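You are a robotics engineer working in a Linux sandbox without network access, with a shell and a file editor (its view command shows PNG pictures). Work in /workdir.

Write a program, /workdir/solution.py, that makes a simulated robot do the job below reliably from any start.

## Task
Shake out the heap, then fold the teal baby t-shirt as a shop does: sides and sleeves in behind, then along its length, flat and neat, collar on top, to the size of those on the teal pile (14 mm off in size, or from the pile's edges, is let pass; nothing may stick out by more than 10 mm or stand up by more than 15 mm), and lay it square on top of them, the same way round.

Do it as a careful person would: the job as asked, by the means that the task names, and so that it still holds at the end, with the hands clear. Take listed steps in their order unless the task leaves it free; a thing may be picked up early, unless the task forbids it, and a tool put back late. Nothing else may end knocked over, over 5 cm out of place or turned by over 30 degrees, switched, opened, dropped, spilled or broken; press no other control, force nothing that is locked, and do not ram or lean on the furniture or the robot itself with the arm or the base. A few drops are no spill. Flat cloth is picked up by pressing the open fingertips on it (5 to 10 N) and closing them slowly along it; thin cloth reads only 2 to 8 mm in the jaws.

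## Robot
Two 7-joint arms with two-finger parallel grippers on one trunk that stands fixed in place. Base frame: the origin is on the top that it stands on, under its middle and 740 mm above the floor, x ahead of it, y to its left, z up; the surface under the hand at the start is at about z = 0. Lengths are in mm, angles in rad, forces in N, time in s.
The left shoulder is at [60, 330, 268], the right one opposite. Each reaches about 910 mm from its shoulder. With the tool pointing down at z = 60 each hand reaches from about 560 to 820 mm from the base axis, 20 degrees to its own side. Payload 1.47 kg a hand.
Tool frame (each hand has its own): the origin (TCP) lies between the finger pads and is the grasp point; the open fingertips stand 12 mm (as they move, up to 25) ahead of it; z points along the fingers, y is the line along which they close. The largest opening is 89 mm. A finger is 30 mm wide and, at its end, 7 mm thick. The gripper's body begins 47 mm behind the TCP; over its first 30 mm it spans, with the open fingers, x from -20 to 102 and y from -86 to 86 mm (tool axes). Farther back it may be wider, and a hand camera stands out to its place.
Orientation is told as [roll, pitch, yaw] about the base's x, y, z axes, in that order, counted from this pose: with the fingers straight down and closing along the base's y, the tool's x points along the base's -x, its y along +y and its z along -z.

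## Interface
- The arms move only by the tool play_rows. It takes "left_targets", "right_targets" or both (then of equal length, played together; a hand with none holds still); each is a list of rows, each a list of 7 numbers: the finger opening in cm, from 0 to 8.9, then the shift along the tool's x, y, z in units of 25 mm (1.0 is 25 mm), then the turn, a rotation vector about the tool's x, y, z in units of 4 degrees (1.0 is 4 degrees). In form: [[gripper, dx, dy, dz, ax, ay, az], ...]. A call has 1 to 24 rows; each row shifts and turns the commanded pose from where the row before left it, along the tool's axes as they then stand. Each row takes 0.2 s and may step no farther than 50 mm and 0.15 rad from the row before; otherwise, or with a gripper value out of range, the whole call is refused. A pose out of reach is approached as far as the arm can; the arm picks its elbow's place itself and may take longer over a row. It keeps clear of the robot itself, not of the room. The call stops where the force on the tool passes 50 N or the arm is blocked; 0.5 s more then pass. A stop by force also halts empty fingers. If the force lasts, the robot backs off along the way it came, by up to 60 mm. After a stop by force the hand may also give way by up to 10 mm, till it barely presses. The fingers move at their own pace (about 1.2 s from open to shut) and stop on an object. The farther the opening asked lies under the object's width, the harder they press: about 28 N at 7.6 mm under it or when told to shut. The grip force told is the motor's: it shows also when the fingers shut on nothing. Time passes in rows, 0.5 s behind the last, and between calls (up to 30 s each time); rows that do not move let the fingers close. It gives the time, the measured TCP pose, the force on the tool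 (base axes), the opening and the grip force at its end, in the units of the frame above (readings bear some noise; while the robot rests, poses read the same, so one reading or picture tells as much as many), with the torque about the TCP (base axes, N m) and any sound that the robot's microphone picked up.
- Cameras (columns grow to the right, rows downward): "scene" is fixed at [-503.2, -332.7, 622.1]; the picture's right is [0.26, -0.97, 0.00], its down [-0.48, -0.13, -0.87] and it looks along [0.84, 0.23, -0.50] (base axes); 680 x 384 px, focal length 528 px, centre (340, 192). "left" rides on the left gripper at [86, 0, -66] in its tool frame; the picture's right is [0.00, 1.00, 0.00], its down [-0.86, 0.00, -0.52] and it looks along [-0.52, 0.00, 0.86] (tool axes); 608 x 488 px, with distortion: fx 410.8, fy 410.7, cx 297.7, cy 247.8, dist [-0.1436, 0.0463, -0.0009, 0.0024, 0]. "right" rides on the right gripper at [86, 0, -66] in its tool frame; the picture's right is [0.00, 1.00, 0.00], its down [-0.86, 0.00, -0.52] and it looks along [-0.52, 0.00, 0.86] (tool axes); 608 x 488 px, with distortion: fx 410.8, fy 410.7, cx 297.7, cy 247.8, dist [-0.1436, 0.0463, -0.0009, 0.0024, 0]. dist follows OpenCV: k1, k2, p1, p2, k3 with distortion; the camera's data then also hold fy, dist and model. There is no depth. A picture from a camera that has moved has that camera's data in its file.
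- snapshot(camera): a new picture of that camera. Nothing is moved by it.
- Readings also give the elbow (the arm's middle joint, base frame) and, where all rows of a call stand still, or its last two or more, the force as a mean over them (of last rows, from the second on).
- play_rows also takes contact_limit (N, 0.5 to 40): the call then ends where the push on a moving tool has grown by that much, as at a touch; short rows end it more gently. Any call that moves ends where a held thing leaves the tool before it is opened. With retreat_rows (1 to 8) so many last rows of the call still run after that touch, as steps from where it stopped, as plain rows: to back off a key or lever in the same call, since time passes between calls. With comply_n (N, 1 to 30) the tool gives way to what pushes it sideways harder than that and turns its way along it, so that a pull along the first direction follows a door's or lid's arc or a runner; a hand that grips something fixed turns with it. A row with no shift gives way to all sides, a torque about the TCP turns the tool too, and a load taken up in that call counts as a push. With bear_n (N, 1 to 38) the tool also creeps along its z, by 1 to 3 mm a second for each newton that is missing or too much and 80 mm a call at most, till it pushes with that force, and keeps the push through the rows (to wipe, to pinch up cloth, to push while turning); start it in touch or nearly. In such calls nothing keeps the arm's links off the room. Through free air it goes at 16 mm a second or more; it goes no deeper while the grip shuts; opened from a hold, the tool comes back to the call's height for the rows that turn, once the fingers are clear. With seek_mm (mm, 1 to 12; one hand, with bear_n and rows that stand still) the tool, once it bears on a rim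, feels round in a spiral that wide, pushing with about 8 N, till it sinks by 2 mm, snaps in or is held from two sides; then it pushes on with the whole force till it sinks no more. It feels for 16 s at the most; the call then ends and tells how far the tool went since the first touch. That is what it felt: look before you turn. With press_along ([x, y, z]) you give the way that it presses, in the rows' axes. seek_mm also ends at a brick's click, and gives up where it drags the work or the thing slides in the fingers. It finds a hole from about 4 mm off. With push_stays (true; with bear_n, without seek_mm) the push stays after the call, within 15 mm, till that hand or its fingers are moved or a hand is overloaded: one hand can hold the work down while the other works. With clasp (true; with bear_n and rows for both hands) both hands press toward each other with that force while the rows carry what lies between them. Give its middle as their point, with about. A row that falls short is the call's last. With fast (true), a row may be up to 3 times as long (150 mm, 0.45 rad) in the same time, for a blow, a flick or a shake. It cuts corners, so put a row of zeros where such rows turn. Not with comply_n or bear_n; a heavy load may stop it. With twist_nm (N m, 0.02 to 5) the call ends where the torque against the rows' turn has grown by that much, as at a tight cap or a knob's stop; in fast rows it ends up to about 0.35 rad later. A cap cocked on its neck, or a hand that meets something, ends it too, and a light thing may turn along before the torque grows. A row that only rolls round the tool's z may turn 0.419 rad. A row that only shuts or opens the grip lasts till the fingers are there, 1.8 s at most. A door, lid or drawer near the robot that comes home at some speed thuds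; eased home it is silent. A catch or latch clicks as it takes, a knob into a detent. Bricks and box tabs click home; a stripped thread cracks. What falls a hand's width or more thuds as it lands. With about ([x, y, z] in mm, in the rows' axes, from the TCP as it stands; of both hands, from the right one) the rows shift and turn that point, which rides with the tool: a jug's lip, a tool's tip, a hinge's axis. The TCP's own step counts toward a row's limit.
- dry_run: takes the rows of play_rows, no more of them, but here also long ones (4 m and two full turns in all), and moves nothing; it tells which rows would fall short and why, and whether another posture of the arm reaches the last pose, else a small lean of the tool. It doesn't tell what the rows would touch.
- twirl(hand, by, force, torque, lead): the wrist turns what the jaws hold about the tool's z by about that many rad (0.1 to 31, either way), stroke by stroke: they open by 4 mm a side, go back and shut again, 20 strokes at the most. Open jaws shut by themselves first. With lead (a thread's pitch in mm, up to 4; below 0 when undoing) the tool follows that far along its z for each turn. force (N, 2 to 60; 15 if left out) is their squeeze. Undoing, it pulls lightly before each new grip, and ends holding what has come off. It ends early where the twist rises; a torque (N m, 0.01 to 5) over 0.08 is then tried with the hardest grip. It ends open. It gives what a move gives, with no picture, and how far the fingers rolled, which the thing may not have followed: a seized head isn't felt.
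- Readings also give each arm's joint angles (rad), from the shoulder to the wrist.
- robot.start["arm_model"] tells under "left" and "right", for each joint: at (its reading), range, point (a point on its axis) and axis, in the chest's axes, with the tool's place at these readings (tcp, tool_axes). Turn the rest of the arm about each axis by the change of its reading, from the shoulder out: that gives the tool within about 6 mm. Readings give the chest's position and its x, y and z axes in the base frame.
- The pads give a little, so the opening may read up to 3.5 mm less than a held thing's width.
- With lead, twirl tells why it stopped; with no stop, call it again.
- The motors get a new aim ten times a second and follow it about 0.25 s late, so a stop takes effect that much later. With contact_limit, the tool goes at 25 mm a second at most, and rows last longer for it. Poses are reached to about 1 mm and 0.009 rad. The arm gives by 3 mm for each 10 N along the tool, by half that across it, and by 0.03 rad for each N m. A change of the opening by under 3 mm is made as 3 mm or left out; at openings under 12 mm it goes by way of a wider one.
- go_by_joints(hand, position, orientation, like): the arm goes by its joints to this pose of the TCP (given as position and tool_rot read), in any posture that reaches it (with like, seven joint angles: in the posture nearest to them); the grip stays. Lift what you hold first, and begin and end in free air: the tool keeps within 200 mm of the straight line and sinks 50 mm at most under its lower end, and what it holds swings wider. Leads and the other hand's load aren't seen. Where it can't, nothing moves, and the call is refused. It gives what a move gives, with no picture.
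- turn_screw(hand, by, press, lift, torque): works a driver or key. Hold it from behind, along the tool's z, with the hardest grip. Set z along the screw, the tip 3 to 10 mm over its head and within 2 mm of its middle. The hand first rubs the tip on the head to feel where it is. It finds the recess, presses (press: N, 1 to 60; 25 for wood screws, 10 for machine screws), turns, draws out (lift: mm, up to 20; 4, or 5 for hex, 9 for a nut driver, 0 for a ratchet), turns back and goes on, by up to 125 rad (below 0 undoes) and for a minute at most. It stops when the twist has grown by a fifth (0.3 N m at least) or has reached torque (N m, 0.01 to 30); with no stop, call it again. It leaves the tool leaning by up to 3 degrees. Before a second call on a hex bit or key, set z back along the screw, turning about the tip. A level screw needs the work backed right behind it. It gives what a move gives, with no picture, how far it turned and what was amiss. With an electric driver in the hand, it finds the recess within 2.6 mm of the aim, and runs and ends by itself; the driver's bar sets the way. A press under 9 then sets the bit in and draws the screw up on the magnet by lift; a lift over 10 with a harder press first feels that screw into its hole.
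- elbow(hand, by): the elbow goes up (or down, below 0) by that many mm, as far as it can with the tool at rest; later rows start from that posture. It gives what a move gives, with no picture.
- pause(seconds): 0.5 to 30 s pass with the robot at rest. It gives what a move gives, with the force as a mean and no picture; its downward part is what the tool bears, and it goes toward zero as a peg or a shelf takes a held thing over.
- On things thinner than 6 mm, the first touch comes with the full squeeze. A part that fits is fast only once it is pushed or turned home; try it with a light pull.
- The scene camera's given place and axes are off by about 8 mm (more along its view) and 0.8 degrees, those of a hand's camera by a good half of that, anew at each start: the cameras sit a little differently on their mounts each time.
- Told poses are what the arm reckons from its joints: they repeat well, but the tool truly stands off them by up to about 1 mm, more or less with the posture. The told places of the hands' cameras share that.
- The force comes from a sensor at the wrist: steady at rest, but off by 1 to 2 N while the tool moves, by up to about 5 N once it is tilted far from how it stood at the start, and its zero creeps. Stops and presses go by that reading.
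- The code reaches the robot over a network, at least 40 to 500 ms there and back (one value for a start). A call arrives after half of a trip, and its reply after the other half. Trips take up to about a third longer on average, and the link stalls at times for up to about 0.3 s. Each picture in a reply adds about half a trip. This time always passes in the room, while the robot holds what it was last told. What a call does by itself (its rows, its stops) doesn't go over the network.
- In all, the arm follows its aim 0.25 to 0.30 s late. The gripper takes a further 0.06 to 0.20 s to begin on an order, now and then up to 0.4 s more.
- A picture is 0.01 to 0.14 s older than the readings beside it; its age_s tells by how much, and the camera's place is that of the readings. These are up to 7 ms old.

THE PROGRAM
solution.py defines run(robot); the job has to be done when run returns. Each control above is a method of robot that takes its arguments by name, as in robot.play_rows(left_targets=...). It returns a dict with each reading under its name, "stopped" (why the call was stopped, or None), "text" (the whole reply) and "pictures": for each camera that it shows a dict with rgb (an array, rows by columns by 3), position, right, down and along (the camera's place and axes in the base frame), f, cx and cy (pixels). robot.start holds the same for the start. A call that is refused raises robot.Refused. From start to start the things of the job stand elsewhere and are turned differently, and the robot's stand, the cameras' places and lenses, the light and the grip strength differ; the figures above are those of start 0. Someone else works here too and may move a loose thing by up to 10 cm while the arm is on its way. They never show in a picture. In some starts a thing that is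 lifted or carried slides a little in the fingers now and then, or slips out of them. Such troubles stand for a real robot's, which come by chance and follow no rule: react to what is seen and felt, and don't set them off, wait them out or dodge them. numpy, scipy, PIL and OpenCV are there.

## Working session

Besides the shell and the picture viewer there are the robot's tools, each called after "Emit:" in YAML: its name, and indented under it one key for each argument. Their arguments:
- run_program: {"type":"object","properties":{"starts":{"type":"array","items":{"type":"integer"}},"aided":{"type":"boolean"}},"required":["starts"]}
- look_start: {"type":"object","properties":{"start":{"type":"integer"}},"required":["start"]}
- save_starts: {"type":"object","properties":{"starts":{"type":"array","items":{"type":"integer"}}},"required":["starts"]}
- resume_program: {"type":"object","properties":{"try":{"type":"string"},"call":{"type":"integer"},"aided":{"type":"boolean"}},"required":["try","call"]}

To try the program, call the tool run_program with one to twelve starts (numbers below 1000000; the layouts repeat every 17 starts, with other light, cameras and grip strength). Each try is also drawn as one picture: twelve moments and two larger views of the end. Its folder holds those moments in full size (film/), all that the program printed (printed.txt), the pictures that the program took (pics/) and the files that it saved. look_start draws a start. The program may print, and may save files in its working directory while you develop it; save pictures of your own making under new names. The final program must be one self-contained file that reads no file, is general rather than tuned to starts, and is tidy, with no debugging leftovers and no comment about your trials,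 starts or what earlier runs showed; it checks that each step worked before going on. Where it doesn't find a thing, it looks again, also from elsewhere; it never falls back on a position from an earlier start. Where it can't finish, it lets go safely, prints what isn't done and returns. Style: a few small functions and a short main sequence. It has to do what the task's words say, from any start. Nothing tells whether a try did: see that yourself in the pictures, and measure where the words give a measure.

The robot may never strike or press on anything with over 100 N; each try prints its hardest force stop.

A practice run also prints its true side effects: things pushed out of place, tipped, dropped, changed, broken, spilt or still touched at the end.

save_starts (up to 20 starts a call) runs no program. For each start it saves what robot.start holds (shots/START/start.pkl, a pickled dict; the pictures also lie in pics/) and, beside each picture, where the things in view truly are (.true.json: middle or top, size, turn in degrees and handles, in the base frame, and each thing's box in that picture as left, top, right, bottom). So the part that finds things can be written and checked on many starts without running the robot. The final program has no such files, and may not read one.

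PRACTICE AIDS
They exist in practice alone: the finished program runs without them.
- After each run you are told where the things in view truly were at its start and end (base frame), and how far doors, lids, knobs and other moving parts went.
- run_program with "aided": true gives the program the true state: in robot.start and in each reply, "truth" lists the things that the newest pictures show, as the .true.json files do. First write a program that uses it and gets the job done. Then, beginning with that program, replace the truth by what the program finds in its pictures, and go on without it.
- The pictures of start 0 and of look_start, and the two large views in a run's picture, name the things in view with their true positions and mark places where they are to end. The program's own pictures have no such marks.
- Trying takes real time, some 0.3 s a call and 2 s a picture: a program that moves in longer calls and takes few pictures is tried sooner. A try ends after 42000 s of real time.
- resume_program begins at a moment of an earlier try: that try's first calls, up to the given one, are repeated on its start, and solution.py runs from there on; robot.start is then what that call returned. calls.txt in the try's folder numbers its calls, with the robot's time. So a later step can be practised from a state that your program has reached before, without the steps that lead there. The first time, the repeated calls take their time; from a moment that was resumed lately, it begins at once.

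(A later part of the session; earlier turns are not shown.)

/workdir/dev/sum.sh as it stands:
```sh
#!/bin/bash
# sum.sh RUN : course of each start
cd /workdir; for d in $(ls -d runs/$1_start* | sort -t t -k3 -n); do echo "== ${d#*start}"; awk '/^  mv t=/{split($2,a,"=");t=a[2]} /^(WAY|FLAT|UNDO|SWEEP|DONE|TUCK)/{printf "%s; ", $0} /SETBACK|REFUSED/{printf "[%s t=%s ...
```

```bash
cd /workdir && ls dev && wc -l solution.py && tail -30 solution.py
```

```text
build.sh
callat.sh
collar.py
crop.py
data.py
dbg.py
drag.py
e1.py
e10.py
e11.py
e12.py
e13.py
e2.py
e3.py
e4.py
e5.py
e6.py
e7.py
e8.py
e9.py
ed.py
final.sh
final_v17.py
l2.py
lib0.py
m1.py
m10.py
m11.py
m12.py
m13.py
m14.py
m15.py
m16.py
m18.py
m2.py
m3.py
m4.py
m5.py
m6.py
m7.py
m8.py
m9.py
mk.sh
mock.py
names.py
old
p1_motion.py
p2_vision.py
p3_cell.py
p4_unfold.py
p5_fold.py
p6_stack.py
p7_main.py
pair.py
redo.py
seq.sh
sheet.py
sheet.sh
showpk.py
smoke.sh
sum.sh
t_arm.py
t_body.py
t_cal.py
t_col.py
t_cuff.py
t_cuff2.py
t_dr.py
t_flap.py
t_flat.py
t_flop.py
t_h.py
t_half.py
t_heap.py
t_heap2.py
t_hem.py
t_hem0.py
t_hem2.py
t_j6.py
t_l2.py
t_land.py
t_neck.py
t_odd.py
t_odd2.py
t_odd3.py
t_p4.py
t_pile.py
t_plan.py
t_pol.py
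t_print.py
t_ps.py
t_rel.py
t_rel2.py
t_rel3.py
t_rel4.py
t_replay.py
t_room.py
t_seq.py
t_sh.py
t_skim.py
t_spot.py
t_spot2.py
t_survey.py
t_sv.py
t_tpl.py
t_tpl2.py
t_w2.py
t_w3.py
t_wing.py
t_yel.py
tile.py
tk.sh
verify.py
x0.py
x1.py
x2.py
x3.py
x4.py
x5.py
x6.py
x7.py
1547 solution.py

def judge(cell, cloth):
    """true corners of the shirt in the frame of the pile's top shirt"""
    c, a = max(TRUTH.get("piles", [([200, -550, 30], 0)]), key=lambda p: p[0][2])
    f = Frame(c[:2], direction(a))
    if "corners" in TRUTH:
        log("JUDGE corners", f.local(np.array(TRUTH["corners"])[:, :2]).round().astype(int).tolist(), "own", f.local(np.array(TRUTH["own_corners"])[:, :2]).round().astype(int).tolist(),
            "neck", f.local(np.array(TRUTH["neck"][:2])).round(), "top", TRUTH["top_z"] - 40, "pile", c, a)
    im = TopView(cloth.view.picture, f.origin, 52, (200, 200))
    rgb = im.rgb[..., ::-1].copy()
    m = np.c_[-f.side * 0.5, -f.along * 0.5, f.place([130, 130]) - im.origin]
    rgb = cv2.warpAffine(rgb, m, (520, 520), flags=cv2.WARP_INVERSE_MAP | cv2.INTER_LINEAR)
    cv2.rectangle(rgb, (260 - 163, 260 - 178), (260 + 163, 260 + 178), (255, 0, 255), 1)
    COUNT[0] += 1
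    cv2.imwrite("o%02d_judge.png" % COUNT[0], rgb)

class TimeUp(Exception): pass
def check_time(cell, spare=0):
    if cell.reading["time_s"] > UNTIL - spare: raise TimeUp
_run = run
def run(robot):
    try:
        _run(robot)
    except TimeUp:
        log("TIME UP")
    print("real", round(time.time() - T0))
import traceback
def save_cell(cell):
    pickle.dump(dict(mount=cell.mount, table=cell.table, room=cell.room.astype(np.float16), spot=(cell.spot.origin,cell.spot.along), pile_at=cell.pile_at), open("cell.pkl", "wb"))
UNTIL = 1000
```

Emit:
run_program:
  starts: [529,546,563,580,476,479]
  aided: true

```text
start 529: the program ran to its end; ended at 1013 s after 464 calls; force stops 0; side effects: cloth basket was pushed out of place; picture: runs/064_start529/film.png
truly, at the start (base frame, mm): teal baby t-shirt middle [83.0, 144.0, 32.0], its own corners (two of the hem, then the upper outer ends) [[36.0, 108.0, 2.0], [69.0, 121.0, 2.0], [165.0, 93.0, 5.0], [47.0, 217.0, 6.0]], the middle of its top edge [167.0, 189.0, 8.0], 23% lying open; box leaflet middle [487.0, 430.0, 133.0], turned -90.0 degrees; small wicker basket middle [413.0, -100.0, 35.0], turned -90.0 degrees; purple washcloth middle [419.0, -109.0, 28.0], its own corners [[429.0, -101.0, 11.0], [513.0, -73.0, 19.0], [518.0, -52.0, 27.0], [309.0, -48.0, 27.0]], 25% lying open
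truly, at the end (base frame, mm): teal baby t-shirt middle [321.0, 29.0, 5.0], its own corners (two of the hem, then the upper outer ends) [[188.0, -128.0, 4.0], [135.0, 108.0, 7.0], [374.0, 215.0, 1.0], [412.0, -71.0, 1.0]], the middle of its top edge [473.0, 58.0, 2.0], 91% lying open; purple washcloth middle [254.0, -489.0, 28.0], its own corners [[264.0, -481.0, 11.0], [348.0, -450.0, 20.0], [352.0, -428.0, 30.0], [145.0, -432.0, 20.0]], 26% lying open; small wicker basket middle [247.0, -481.0, 35.0], turned -90.0 degrees; filler leaflet middle [487.0, -420.0, 133.0], turned -90.0 degrees
truly, parts that move: pink gift box back wall turns from 90 (shut) to 0 (open) degrees: -0 at the start, -0 to -0 on the way, -0 at the end
This attempt is given up: the shirt does not lie flat on the pile.
real 2803

start 546: the program ran to its end; ended at 1046 s after 401 calls; force stops 0; side effects: cloth basket was pushed out of place; picture: runs/064_start546/film.png
truly, at the start (base frame, mm): teal baby t-shirt middle [83.0, 144.0, 32.0], its own corners (two of the hem, then the upper outer ends) [[36.0, 108.0, 2.0], [69.0, 121.0, 2.0], [165.0, 93.0, 5.0], [47.0, 217.0, 6.0]], the middle of its top edge [167.0, 189.0, 8.0], 23% lying open; box leaflet middle [487.0, 430.0, 133.0], turned -90.0 degrees; purple washcloth middle [419.0, -109.0, 28.0], its own corners [[429.0, -101.0, 11.0], [513.0, -73.0, 19.0], [518.0, -52.0, 27.0], [309.0, -48.0, 27.0]], 25% lying open; small wicker basket middle [413.0, -100.0, 35.0], turned -90.0 degrees
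truly, at the end (base frame, mm): teal baby t-shirt middle [318.0, 7.0, 11.0], its own corners (two of the hem, then the upper outer ends) [[272.0, 220.0, 16.0], [310.0, 73.0, 1.0], [453.0, -138.0, 8.0], [347.0, -38.0, 22.0]], the middle of its top edge [254.0, -102.0, 2.0], 50% lying open; purple washcloth middle [254.0, -487.0, 28.0], its own corners [[264.0, -479.0, 11.0], [348.0, -449.0, 20.0], [352.0, -427.0, 29.0], [145.0, -428.0, 19.0]], 26% lying open; small wicker basket middle [247.0, -480.0, 35.0], turned -90.0 degrees; filler leaflet middle [487.0, -420.0, 133.0], turned -90.0 degrees
This attempt is given up: the shirt does not lie square on the pile.
real 2610

start 563: the program ran to its end; ended at 1074 s after 392 calls; force stops 2, the hardest at 135 N; side effects: cloth basket was pushed out of place; picture: runs/064_start563/film.png
truly, at the start (base frame, mm): teal baby t-shirt middle [83.0, 144.0, 32.0], its own corners (two of the hem, then the upper outer ends) [[36.0, 108.0, 2.0], [69.0, 121.0, 2.0], [166.0, 93.0, 5.0], [48.0, 217.0, 6.0]], the middle of its top edge [167.0, 189.0, 8.0], 23% lying open; box leaflet middle [487.0, 430.0, 133.0], turned -90.0 degrees; purple washcloth middle [419.0, -109.0, 28.0], its own corners [[429.0, -101.0, 11.0], [513.0, -73.0, 19.0], [518.0, -52.0, 27.0], [309.0, -48.0, 27.0]], 25% lying open; small wicker basket middle [413.0, -100.0, 35.0], turned -90.0 degrees
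truly, at the end (base frame, mm): teal baby t-shirt middle [294.0, 101.0, 13.0], its own corners (two of the hem, then the upper outer ends) [[314.0, -85.0, 2.0], [312.0, -14.0, 1.0], [227.0, 219.0, 6.0], [264.0, 7.0, 16.0]], the middle of its top edge [242.0, 208.0, 11.0], 35% lying open; purple washcloth middle [254.0, -488.0, 28.0], its own corners [[264.0, -480.0, 11.0], [348.0, -449.0, 20.0], [353.0, -427.0, 29.0], [145.0, -431.0, 20.0]], 26% lying open; small wicker basket middle [248.0, -480.0, 35.0], turned -90.0 degrees; filler leaflet middle [489.0, -422.0, 133.0], turned -91.0 degrees
This attempt is given up: stopped (right hand): the force on the tool passed its limit at 135 N (the readings are from after the stop); the commanded pose is now the measured one.
This attempt is given up: there is no room to fold a side in.
This attempt is given up: stopped in row 16 (right hand): the force on the tool passed its limit at 54 N (the readings are from after the stop); the commanded pose is now the measured one.
real 3030

start 580: the program ran to its end; ended at 692 s after 309 calls; force stops 0; side effects: none; picture: runs/064_start580/film.png
truly, at the start (base frame, mm): teal baby t-shirt middle [83.0, 144.0, 32.0], its own corners (two of the hem, then the upper outer ends) [[36.0, 108.0, 2.0], [69.0, 121.0, 2.0], [166.0, 93.0, 5.0], [48.0, 217.0, 6.0]], the middle of its top edge [167.0, 189.0, 8.0], 23% lying open; box leaflet middle [487.0, 430.0, 133.0], turned -90.0 degrees; purple washcloth middle [419.0, -109.0, 28.0], its own corners [[429.0, -101.0, 11.0], [513.0, -73.0, 19.0], [518.0, -52.0, 27.0], [309.0, -48.0, 27.0]], 25% lying open; small wicker basket middle [413.0, -100.0, 35.0], turned -90.0 degrees
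truly, at the end (base frame, mm): teal baby t-shirt middle [48.0, -176.0, 51.0], its own corners (two of the hem, then the upper outer ends) [[128.0, -132.0, 55.0], [134.0, -189.0, 51.0], [41.0, -190.0, 49.0], [42.0, -141.0, 52.0]], the middle of its top edge [118.0, -169.0, 52.0], 28% lying open; box leaflet middle [487.0, 430.0, 133.0], turned -90.0 degrees; filler leaflet middle [487.0, -420.0, 133.0], turned -90.0 degrees
Done: folding the shirt and laying it square on the pile.
Done: putting the basket back.
real 1874

start 476: the program ran to its end; ended at 482 s after 222 calls; force stops 0; side effects: none; picture: runs/064_start476/film.png
truly, at the start (base frame, mm): teal baby t-shirt middle [133.0, -106.0, 32.0], its own corners (two of the hem, then the upper outer ends) [[86.0, -142.0, 2.0], [119.0, -129.0, 2.0], [216.0, -157.0, 5.0], [98.0, -33.0, 6.0]], the middle of its top edge [217.0, -61.0, 8.0], 23% lying open; purple washcloth middle [469.0, -359.0, 28.0], its own corners [[479.0, -351.0, 11.0], [563.0, -323.0, 19.0], [568.0, -302.0, 27.0], [359.0, -298.0, 27.0]], 25% lying open; filler leaflet middle [537.0, -670.0, 133.0], turned -90.0 degrees; small wicker basket middle [463.0, -350.0, 35.0], turned -90.0 degrees; folded baby t-shirt middle [245.0, -573.0, 30.0], turned -99.0 degrees; folded baby t-shirt middle [253.0, -578.0, 10.0], turned -101.0 degrees; box leaflet middle [537.0, 180.0, 133.0], turned -90.0 degrees
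truly, at the end (base frame, mm): teal baby t-shirt middle [240.0, -572.0, 51.0], its own corners (two of the hem, then the upper outer ends) [[330.0, -547.0, 54.0], [318.0, -619.0, 53.0], [223.0, -620.0, 49.0], [234.0, -580.0, 57.0]], the middle of its top edge [314.0, -589.0, 46.0], 28% lying open; folded baby t-shirt middle [245.0, -573.0, 30.0], turned -99.0 degrees; folded baby t-shirt middle [253.0, -578.0, 10.0], turned -101.0 degrees; purple washcloth middle [469.0, -359.0, 28.0], its own corners [[479.0, -351.0, 11.0], [563.0, -323.0, 19.0], [568.0, -302.0, 27.0], [359.0, -298.0, 27.0]], 25% lying open; small wicker basket middle [463.0, -350.0, 35.0], turned -90.0 degrees; filler leaflet middle [537.0, -670.0, 133.0], turned -90.0 degrees
Done: folding the shirt and laying it square on the pile.
real 1563

start 479: the program ran to its end; ended at 604 s after 273 calls; force stops 0; side effects: none; picture: runs/064_start479/film.png
truly, at the start (base frame, mm): teal baby t-shirt middle [133.0, -106.0, 32.0], its own corners (two of the hem, then the upper outer ends) [[86.0, -142.0, 2.0], [119.0, -129.0, 2.0], [216.0, -157.0, 5.0], [98.0, -33.0, 6.0]], the middle of its top edge [217.0, -61.0, 8.0], 23% lying open; box leaflet middle [537.0, 180.0, 133.0], turned -90.0 degrees; purple washcloth middle [469.0, -359.0, 28.0], its own corners [[479.0, -351.0, 11.0], [563.0, -323.0, 19.0], [568.0, -302.0, 27.0], [359.0, -298.0, 27.0]], 25% lying open; small wicker basket middle [463.0, -350.0, 35.0], turned -90.0 degrees; folded baby t-shirt middle [178.0, -530.0, 30.0], turned -107.0 degrees; folded baby t-shirt middle [186.0, -537.0, 10.0], turned -109.0 degrees; filler leaflet middle [537.0, -670.0, 133.0], turned -90.0 degrees
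truly, at the end (base frame, mm): teal baby t-shirt middle [172.0, -526.0, 51.0], its own corners (two of the hem, then the upper outer ends) [[265.0, -510.0, 52.0], [232.0, -581.0, 54.0], [157.0, -571.0, 49.0], [198.0, -465.0, 52.0]], the middle of its top edge [245.0, -563.0, 47.0], 29% lying open; folded baby t-shirt middle [178.0, -530.0, 30.0], turned -107.0 degrees; folded baby t-shirt middle [186.0, -537.0, 10.0], turned -109.0 degrees; purple washcloth middle [469.0, -359.0, 28.0], its own corners [[479.0, -351.0, 11.0], [563.0, -323.0, 19.0], [568.0, -302.0, 27.0], [359.0, -298.0, 27.0]], 25% lying open; small wicker basket middle [463.0, -350.0, 35.0], turned -90.0 degrees; filler leaflet middle [537.0, -670.0, 133.0], turned -90.0 degrees
Done: folding the shirt and laying it square on the pile.
real 1786
```

```bash
cd /workdir && dev/sum.sh 064 2>&1 | cut -c1-260 | head -120
```

```text
== 476
WAY one tip; WAY two tips; WAY collar; WAY hem; FLAT; 
   strip [345. 150.] hem at [46.  3.] [ staged [-3. -9.] bee 138.0 collar 0.75 34.0 32.0 30.0 30.0 
   ON PILE [ 4. -7.] -4 0.68 beyond [ 0.  1. -5. -2.] hem 3 DONE; 
== 479
WAY one tip; WAY two tips; WAY collar; WAY hem; FLAT; 
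   strip [347. 147.] hem at [49. -3.] [ staged [ -9. -10.] bee 132.0 collar 0.68 SWEEP; staged [ -7. -10.] bee 133.0 collar 0.81 37.0 33.0 30.0 
   ON PILE [-3. -7.] 0 0.85 beyond [-6.  9. -1.  2.] hem -2 TUCK [38. 82.]; 31.0 30.0 29.0 
   ON PILE [-1. -6.] -1 0.89 beyond [-3.  5. -1.  1.] hem -2 DONE; 
== 529
WAY one tip; WAY two tips; WAY collar; WAY hem; FLAT; 
   strip [349. 161.] hem at [49. -1.] [ staged [-10.  -5.] bee 134.0 collar 0.79 36.0 35.0 34.0 33.0 32.0 31.0 
   ON PILE [-3.  5.] 4 0.79 beyond [12. 13. -1. -7.] hem 14 31.0 31.0 31.0 31.0 31.0 31.0 31.0 [ROUND SETBACK Setback('the shirt does not lie flat on the pile')  t=805.3]
UNDO; [  REFUSED right [ 260. -460.  353.] [0.   0.   3.14] it found no way there; nothing moved t=888.8]
WAY one tip; WAY two tips; WAY hem; 
== 546
WAY one tip; WAY two tips; WAY collar; FLAT; 
   strip [344. 157.] hem at [46.  2.] [ staged [-10.  -3.] bee 131.0 collar 0.77 35.0 34.0 33.0 30.0 
   ON PILE [-2.  4.] 3 0.86 beyond [ 6. 10. -7. -5.] hem 7 TUCK [47. 82.]; 30.0 28.0 
   ON PILE [-0.  5.] 2 0.83 beyond [ 6. 13. -7. -7.] hem 5 TUCK [43. 82.]; 28.0 28.0 
   ON PILE [-1.  5.] 2 0.81 beyond [ 6. 14. -7. -7.] hem 5 TUCK [43. 82.]; 28.0 
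   ON PILE [1. 9.] 2 0.84 beyond [ 6. 16. -8. -7.] hem 4 TUCK [42. 82.]; 28.0 
   ON PILE [ 1. 12.] 2 0.85 beyond [ 7. 18. -7. -6.] hem 3 [ROUND SETBACK Setback('the shirt does not lie square on the pile')  t=864.3]
UNDO; WAY one tip; 
== 563
[ROUND SETBACK Setback('stopped (right hand): the force on the tool passed its limit at 135 N (the readings are t=]
WAY one tip; WAY two tips; WAY collar; FLAT; [ROUND SETBACK Setback('there is no room to fold a side in')  t=347.3]
UNDO; WAY one tip; WAY two tips; WAY across; WAY hem; WAY one tip; WAY two tips; WAY across; WAY collar; FLAT; 
   strip [340. 161.] hem at [41.  3.] [ staged [-5. -4.] bee 144.0 collar 0.76 [  SETBACK stopped in row 16 (right hand): the force on the tool passed its limit at 54 N (the readings are fro t=947.7]
[ROUND SETBACK Setback('stopped in row 16 (right hand): the force on the tool passed its limit at 54 N (the rea t=952.0]
UNDO; 
== 580
WAY one tip; WAY two tips; WAY collar; WAY hem; FLAT; 
   strip [347. 153.] hem at [44.  6.] [ staged [ -7. -13.] bee 136.0 collar 0.62 SWEEP; staged [ -7. -12.] bee 135.0 collar 0.74 32.0 31.0 29.0 
   ON PILE [-7. -4.] -4 0.81 beyond [ 3. -4. -4.  5.] hem 15 29.0 30.0 28.0 
   ON PILE [-4. -1.] -3 0.88 beyond [ 3. -0. -5.  3.] hem 10 DONE; 
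```

```bash
cd /workdir && cat dev/p1_motion.py
```

```text
from contextlib import suppress
from itertools import pairwise, permutations, product

import cv2
import numpy as np
from scipy.ndimage import distance_transform_edt, gaussian_filter1d, map_coordinates, maximum_filter1d
from scipy.optimize import least_squares
from scipy.spatial.transform import Rotation

# Lengths are in mm and angles in degrees. A hand's pose is [x, y, z, yaw, lean x, lean y, opening]: the point
# between its fingertips, the heading that its camera looks toward, and the way that its wrist leans.
HANDS = ("left", "right")
SIDE = {"left": 1, "right": -1}
BASE = {"left": np.array([60.0, 330.0]), "right": np.array([60.0, -330.0])}
CAMERA = np.array([86.0, 0.0, -66.0])
OPEN = 89.0
PARKS = {hand: np.array([260, 460 * SIDE[hand], 328, 180, 0, 0, OPEN]) for hand in HANDS}
# Spheres (x, y, z, radius) that cover a hand, in its tool frame; the last two move out with the fingers.
HAND_SHAPE = np.array([[0, 0, 0, 20], [0, 0, -75, 55], [88, 0, -68, 28], [-15, 0, -125, 48], [0, 0, -180, 45],
                       [0, 46, -62, 24], [0, -46, -62, 24]])
# The robot's mast and arm bases as upright cylinders (x, y, radius, height).
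POSTS = np.array([[0, 0, 25, 600], [0, 0, 50, 70], [48, 0, 32, 105], [60, 330, 60, 330], [60, -330, 60, 330]])

# The flat shirt's outline as (distance from the hem, distance from the middle line).
HALF_PATTERN = np.array([[0, 126], [188, 129], [182, 168], [245, 205], [298, 114], [320, 65], [336, 45]])
PATTERN = np.vstack([HALF_PATTERN, [[324, 0]], HALF_PATTERN[::-1] * [1, -1]]).astype(float)
HEM, LENGTH, PRINT_TO_COLLAR = 252.0, 336.0, 137.0
# The dark lines on one half of the collar as (distance from the neck, distance from the middle line).
COLLAR_SEAMS = ([[39, 37], [22, 50], [2, 56], [34, 112]], [[15, 0], [11, 36], [-1, 40]])
BASKET = np.array([250, 190, 68])
ROUNDS = 7


class Setback(Exception):
    """A step did not work as planned."""


# ---------------------------------------------------------------- geometry

def norm(v):
    return np.linalg.norm(v, axis=-1)


def unit(v):
    return np.asarray(v, float) / max(norm(v), 1e-9)


def heading(v):
    return np.degrees(np.arctan2(v[1], v[0]))


def direction(angle):
    return np.array([np.cos(np.radians(angle)), np.sin(np.radians(angle))])


def across(v):
    return np.array([-v[1], v[0]])


def wrap(angle, period=360):
    return (angle + period / 2) % period - period / 2


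def pose(at, z, yaw, opening=0.0, lean=(0, 0)):
    return np.array([at[0], at[1], z, yaw, *lean, opening], float)


def moved(p, by=(0, 0), dz=0.0, opening=None):
    return np.r_[p[:3] + [*by, dz], p[3:6], p[6] if opening is None else opening]


def turning(*angles):
    return cv2.Rodrigues(np.radians(angles))[0]


def attitude(p):
    return turning(-p[5], p[4], 0) @ turning(0, 0, p[3])


def tool_axes(p):
    return attitude(p) * [-1, 1, -1]


def on_tool(p, points=(0, 0, 0)):
    """Where points of the tool frame are at a pose. The fingertips stand farther ahead as they close."""
    tips = np.sqrt(52.3 ** 2 - (p[6] / 2 - 10) ** 2) - 26.9
    return p[:3] + np.subtract(points, [0, 0, tips]) @ tool_axes(p).T


def spheres(p):
    return on_tool(p, HAND_SHAPE[:, :3] * [1, 1 + p[6] / 230, 1])


def easy_yaw(hand, at):
    """The yaw at which the wrist is in the middle of its range."""
    return 180 + heading(np.asarray(at)[:2] - BASE[hand])


def wrist_yaw(hand, at, yaw):
    return easy_yaw(hand, at) + wrap(yaw - easy_yaw(hand, at))


def view_pose(at, height, yaw, tilt=20.0):
    """The pose that puts the hand's camera at this height over a point."""
    p = pose(at, height, yaw, OPEN, tilt * direction(yaw))
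    p[:3] += p[:3] - on_tool(p, CAMERA)
    return p


def arc(hand, start, goal, count):
    """Poses on the way from one to another that bends round the arm's base."""
    ends = np.array([start[:2], goal[:2]]) - BASE[hand]
    way = np.linspace(start, goal, count + 1)
    way[:, :2] = BASE[hand] + (np.linspace(*norm(ends), count + 1) * direction(np.linspace(*heading(ends.T), count + 1))).T
    return way[1:]


def arm_joints(hand, p):
    """Where the shoulder, the elbow and the wrist are at a pose."""
    shoulder = np.array([*BASE[hand], 268])
    way = on_tool(p, [0, 0, -247]) - shoulder
    outward = unit(way * [1, 1, 0])
    way -= 76 * outward
    rise = np.arctan2(way[2], way @ outward) + np.arccos(np.clip((298 ** 2 + way @ way - 351 ** 2) / (596 * norm(way)), -1, 1))
    return shoulder, shoulder + 298 * (np.cos(rise) * outward + [0, 0, np.sin(rise)]), shoulder + way


def reach_margin(hand, p):
    """By how many mm, or degrees of the wrist, a pose lies inside the arm's range."""
    shoulder, elbow, wrist = arm_joints(hand, p)
    span = norm(wrist - shoulder)
    mast = min(norm(np.linspace(BASE[hand], p[:2], 25)).min() - 75, norm(elbow[:2]) - 85)
    other = (norm(spheres(p)[:, :2] - BASE[hand] * [1, -1]) - HAND_SHAPE[:, 3]).min() - 150
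    own = 3 * (norm(p[:2] - BASE[hand]) - 125)
    return min(span - 135, 5 * (640 - span), mast, other, own, 2 * (171 - abs(p[3] - easy_yaw(hand, p))))


def within_reach(hand, p):
    """The pose, leaned with its fingertips level if it lies too near the arm's base."""
    if reach_margin(hand, p) > 8:
        return p
    leaned = [p + [0, 0, 0.17 * abs(tilt), 0, *(tilt * direction(p[3])), 0] for tilt in (0, 4, -4, 8, -8, 13, -13)]
    return max(leaned, key=lambda q: min(reach_margin(hand, q), 8))


def post_margin(p, posts=POSTS):
    centres = spheres(p)[:, None]
    beside = norm(centres[..., :2] - posts[:, :2]) - posts[:, 2]
    above = np.maximum(centres[..., 2] - posts[:, 3], 0)
    return (np.hypot(np.maximum(beside, 0), above) - HAND_SHAPE[:, 3:]).min()


def arm_margin(p, hand, other):
    """The gap between a hand and the upper arm and forearm of the other hand."""
    shoulder, elbow, wrist = arm_joints(hand, other)
    links = np.vstack([np.linspace(shoulder, elbow, 8), np.linspace(elbow, wrist, 10)])
    return (norm(spheres(p)[:, None] - links) - HAND_SHAPE[:, 3:] - np.repeat([130, 85], [8, 10])).min()


def pair_margin(left, right):
    """The gap between the two hands, between each and the other arm, or between the two arms seen from above."""
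    hands = norm(spheres(left)[:, None] - spheres(right)) - HAND_SHAPE[:, 3] - HAND_SHAPE[:, 3:]
    arms = [np.linspace(BASE[hand], p[:2], 25) for hand, p in zip(HANDS, (left, right))]
    return min(hands.min(), norm(arms[0][:, None] - arms[1]).min() - 90, arm_margin(left, "right", right), arm_margin(right, "left", left))


# ---------------------------------------------------------------- motion

class Arms:
    """Moves both hands through waypoints and keeps track of their commanded poses."""

    def __init__(self, robot):
        self.robot, self.reading, self.at = robot, robot.start, {}
        for hand in HANDS:
            where, opening = self.reading[hand + "_position"], self.opening(hand)
            self.at[hand] = pose(where, 0, easy_yaw(hand, where), opening * (opening > 15))
            self.sync(hand)

    def opening(self, hand):
        return self.reading[hand + "_gripper_width"]

    def sync(self, hand):
        """Take the measured pose as the commanded one."""
        at, turn = self.at[hand], Rotation.from_euler("xyz", self.reading[hand + "_tool_rot"]).as_matrix()
        at[4:6] = unit(turn[:2, 2]) * np.degrees(np.arcsin(norm(turn[:2, 2])))
        at[3] += heading(attitude(at).T @ turn[:, 0])
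        at[:3] += self.reading[hand + "_position"] - on_tool(at)

    def rows(self, hand, poses):
        rows = []
        for p in poses:
            axes = tool_axes(self.at[hand])
            shift = (on_tool(p) - on_tool(self.at[hand])) @ axes / 25
            turn = Rotation.from_matrix(axes.T @ tool_axes(p)).as_rotvec(degrees=True) / 4
            rows.append([float(v) for v in (np.clip(p[6] / 10, 0, 8.9), *shift, *turn)])
            self.at[hand] = p.copy()
        return rows

    def move(self, paths, step=45.0, **options):
        """Play the hands' waypoints together, in rows of at most `step` mm."""
        paths = {h: [self.at[h], *np.atleast_2d(np.array(p, float))] for h, p in paths.items()}
        count = max(len(p) for p in paths.values())
        paths = {h: np.array(p + [p[-1]] * (count - len(p))) for h, p in paths.items()}
        turn = 20.0 if step > 49 else 7.0
        times = []
        for i in range(count - 1):
            shift = max(norm(on_tool(p[i + 1]) - on_tool(p[i])) for p in paths.values())
            angle = max(norm(p[i + 1, 3:6] - p[i, 3:6]) for p in paths.values())
            n = max(1, int(np.ceil(max(shift / step, angle / turn))))
            times += list(i + np.arange(1, n + 1) / n)
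        if step > 49:
            options["fast"] = True
        for first in range(0, len(times), 24):
            rows = {h + "_targets": self.rows(h, np.array([np.interp(times[first:first + 24], range(count), c)
                                                           for c in p.T]).T) for h, p in paths.items()}
            try:
                self.reading = self.robot.play_rows(**rows, **options)
            except self.robot.Refused as refusal:
                self.reading = {**self.reading, "stopped": str(refusal)}
            if not self.arrived(paths, "contact_limit" in options):
                break

    def arrived(self, hands, may_touch):
        stopped = self.reading["stopped"]
        for hand in hands:
            miss = norm(self.reading[hand + "_position"] - on_tool(self.at[hand]))
            if stopped or miss > 4 + 0.4 * norm(self.reading[hand + "_ft_force"]):
                self.sync(hand)
                if not stopped and miss > 15:
                    stopped = f"the {hand} hand fell short by {miss:.0f} mm"
        if stopped and not (may_touch and "as was asked" in stopped):
            raise Setback(stopped)
        return not stopped

    def swing(self, hand, goal):
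        """Go by the joints, so that the elbow ends above the line from the arm's base to its hand."""
        goal, easy = moved(goal, opening=self.at[hand][6]), easy_yaw(hand, goal)
        like = np.radians([SIDE[hand] * (180 - easy), 0, 0, 115, 0, 80, SIDE[hand] * (goal[3] - easy)])
        try:
            self.reading = self.robot.go_by_joints(hand=hand, position=on_tool(goal).tolist(), like=like.tolist(),
                                                   orientation=Rotation.from_matrix(attitude(goal)).as_euler("xyz").tolist())
        except self.robot.Refused:
            return self.move({hand: arc(hand, self.at[hand], goal, 12)})
        self.at[hand] = goal
        self.arrived([hand], False)
```

```bash
cd /workdir && head -60 runs/064_start563/printed.txt | cut -c1-260; grep -n -i "stop" runs/064_start563/calls.txt | cut -c1-300 | head
```

```text
This attempt is given up: stopped (right hand): the force on the tool passed its limit at 135 N (the readings are from after the stop); the commanded pose is now the measured one.
This attempt is given up: there is no room to fold a side in.
This attempt is given up: stopped in row 16 (right hand): the force on the tool passed its limit at 54 N (the readings are from after the stop); the commanded pose is now the measured one.
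real 3030
```

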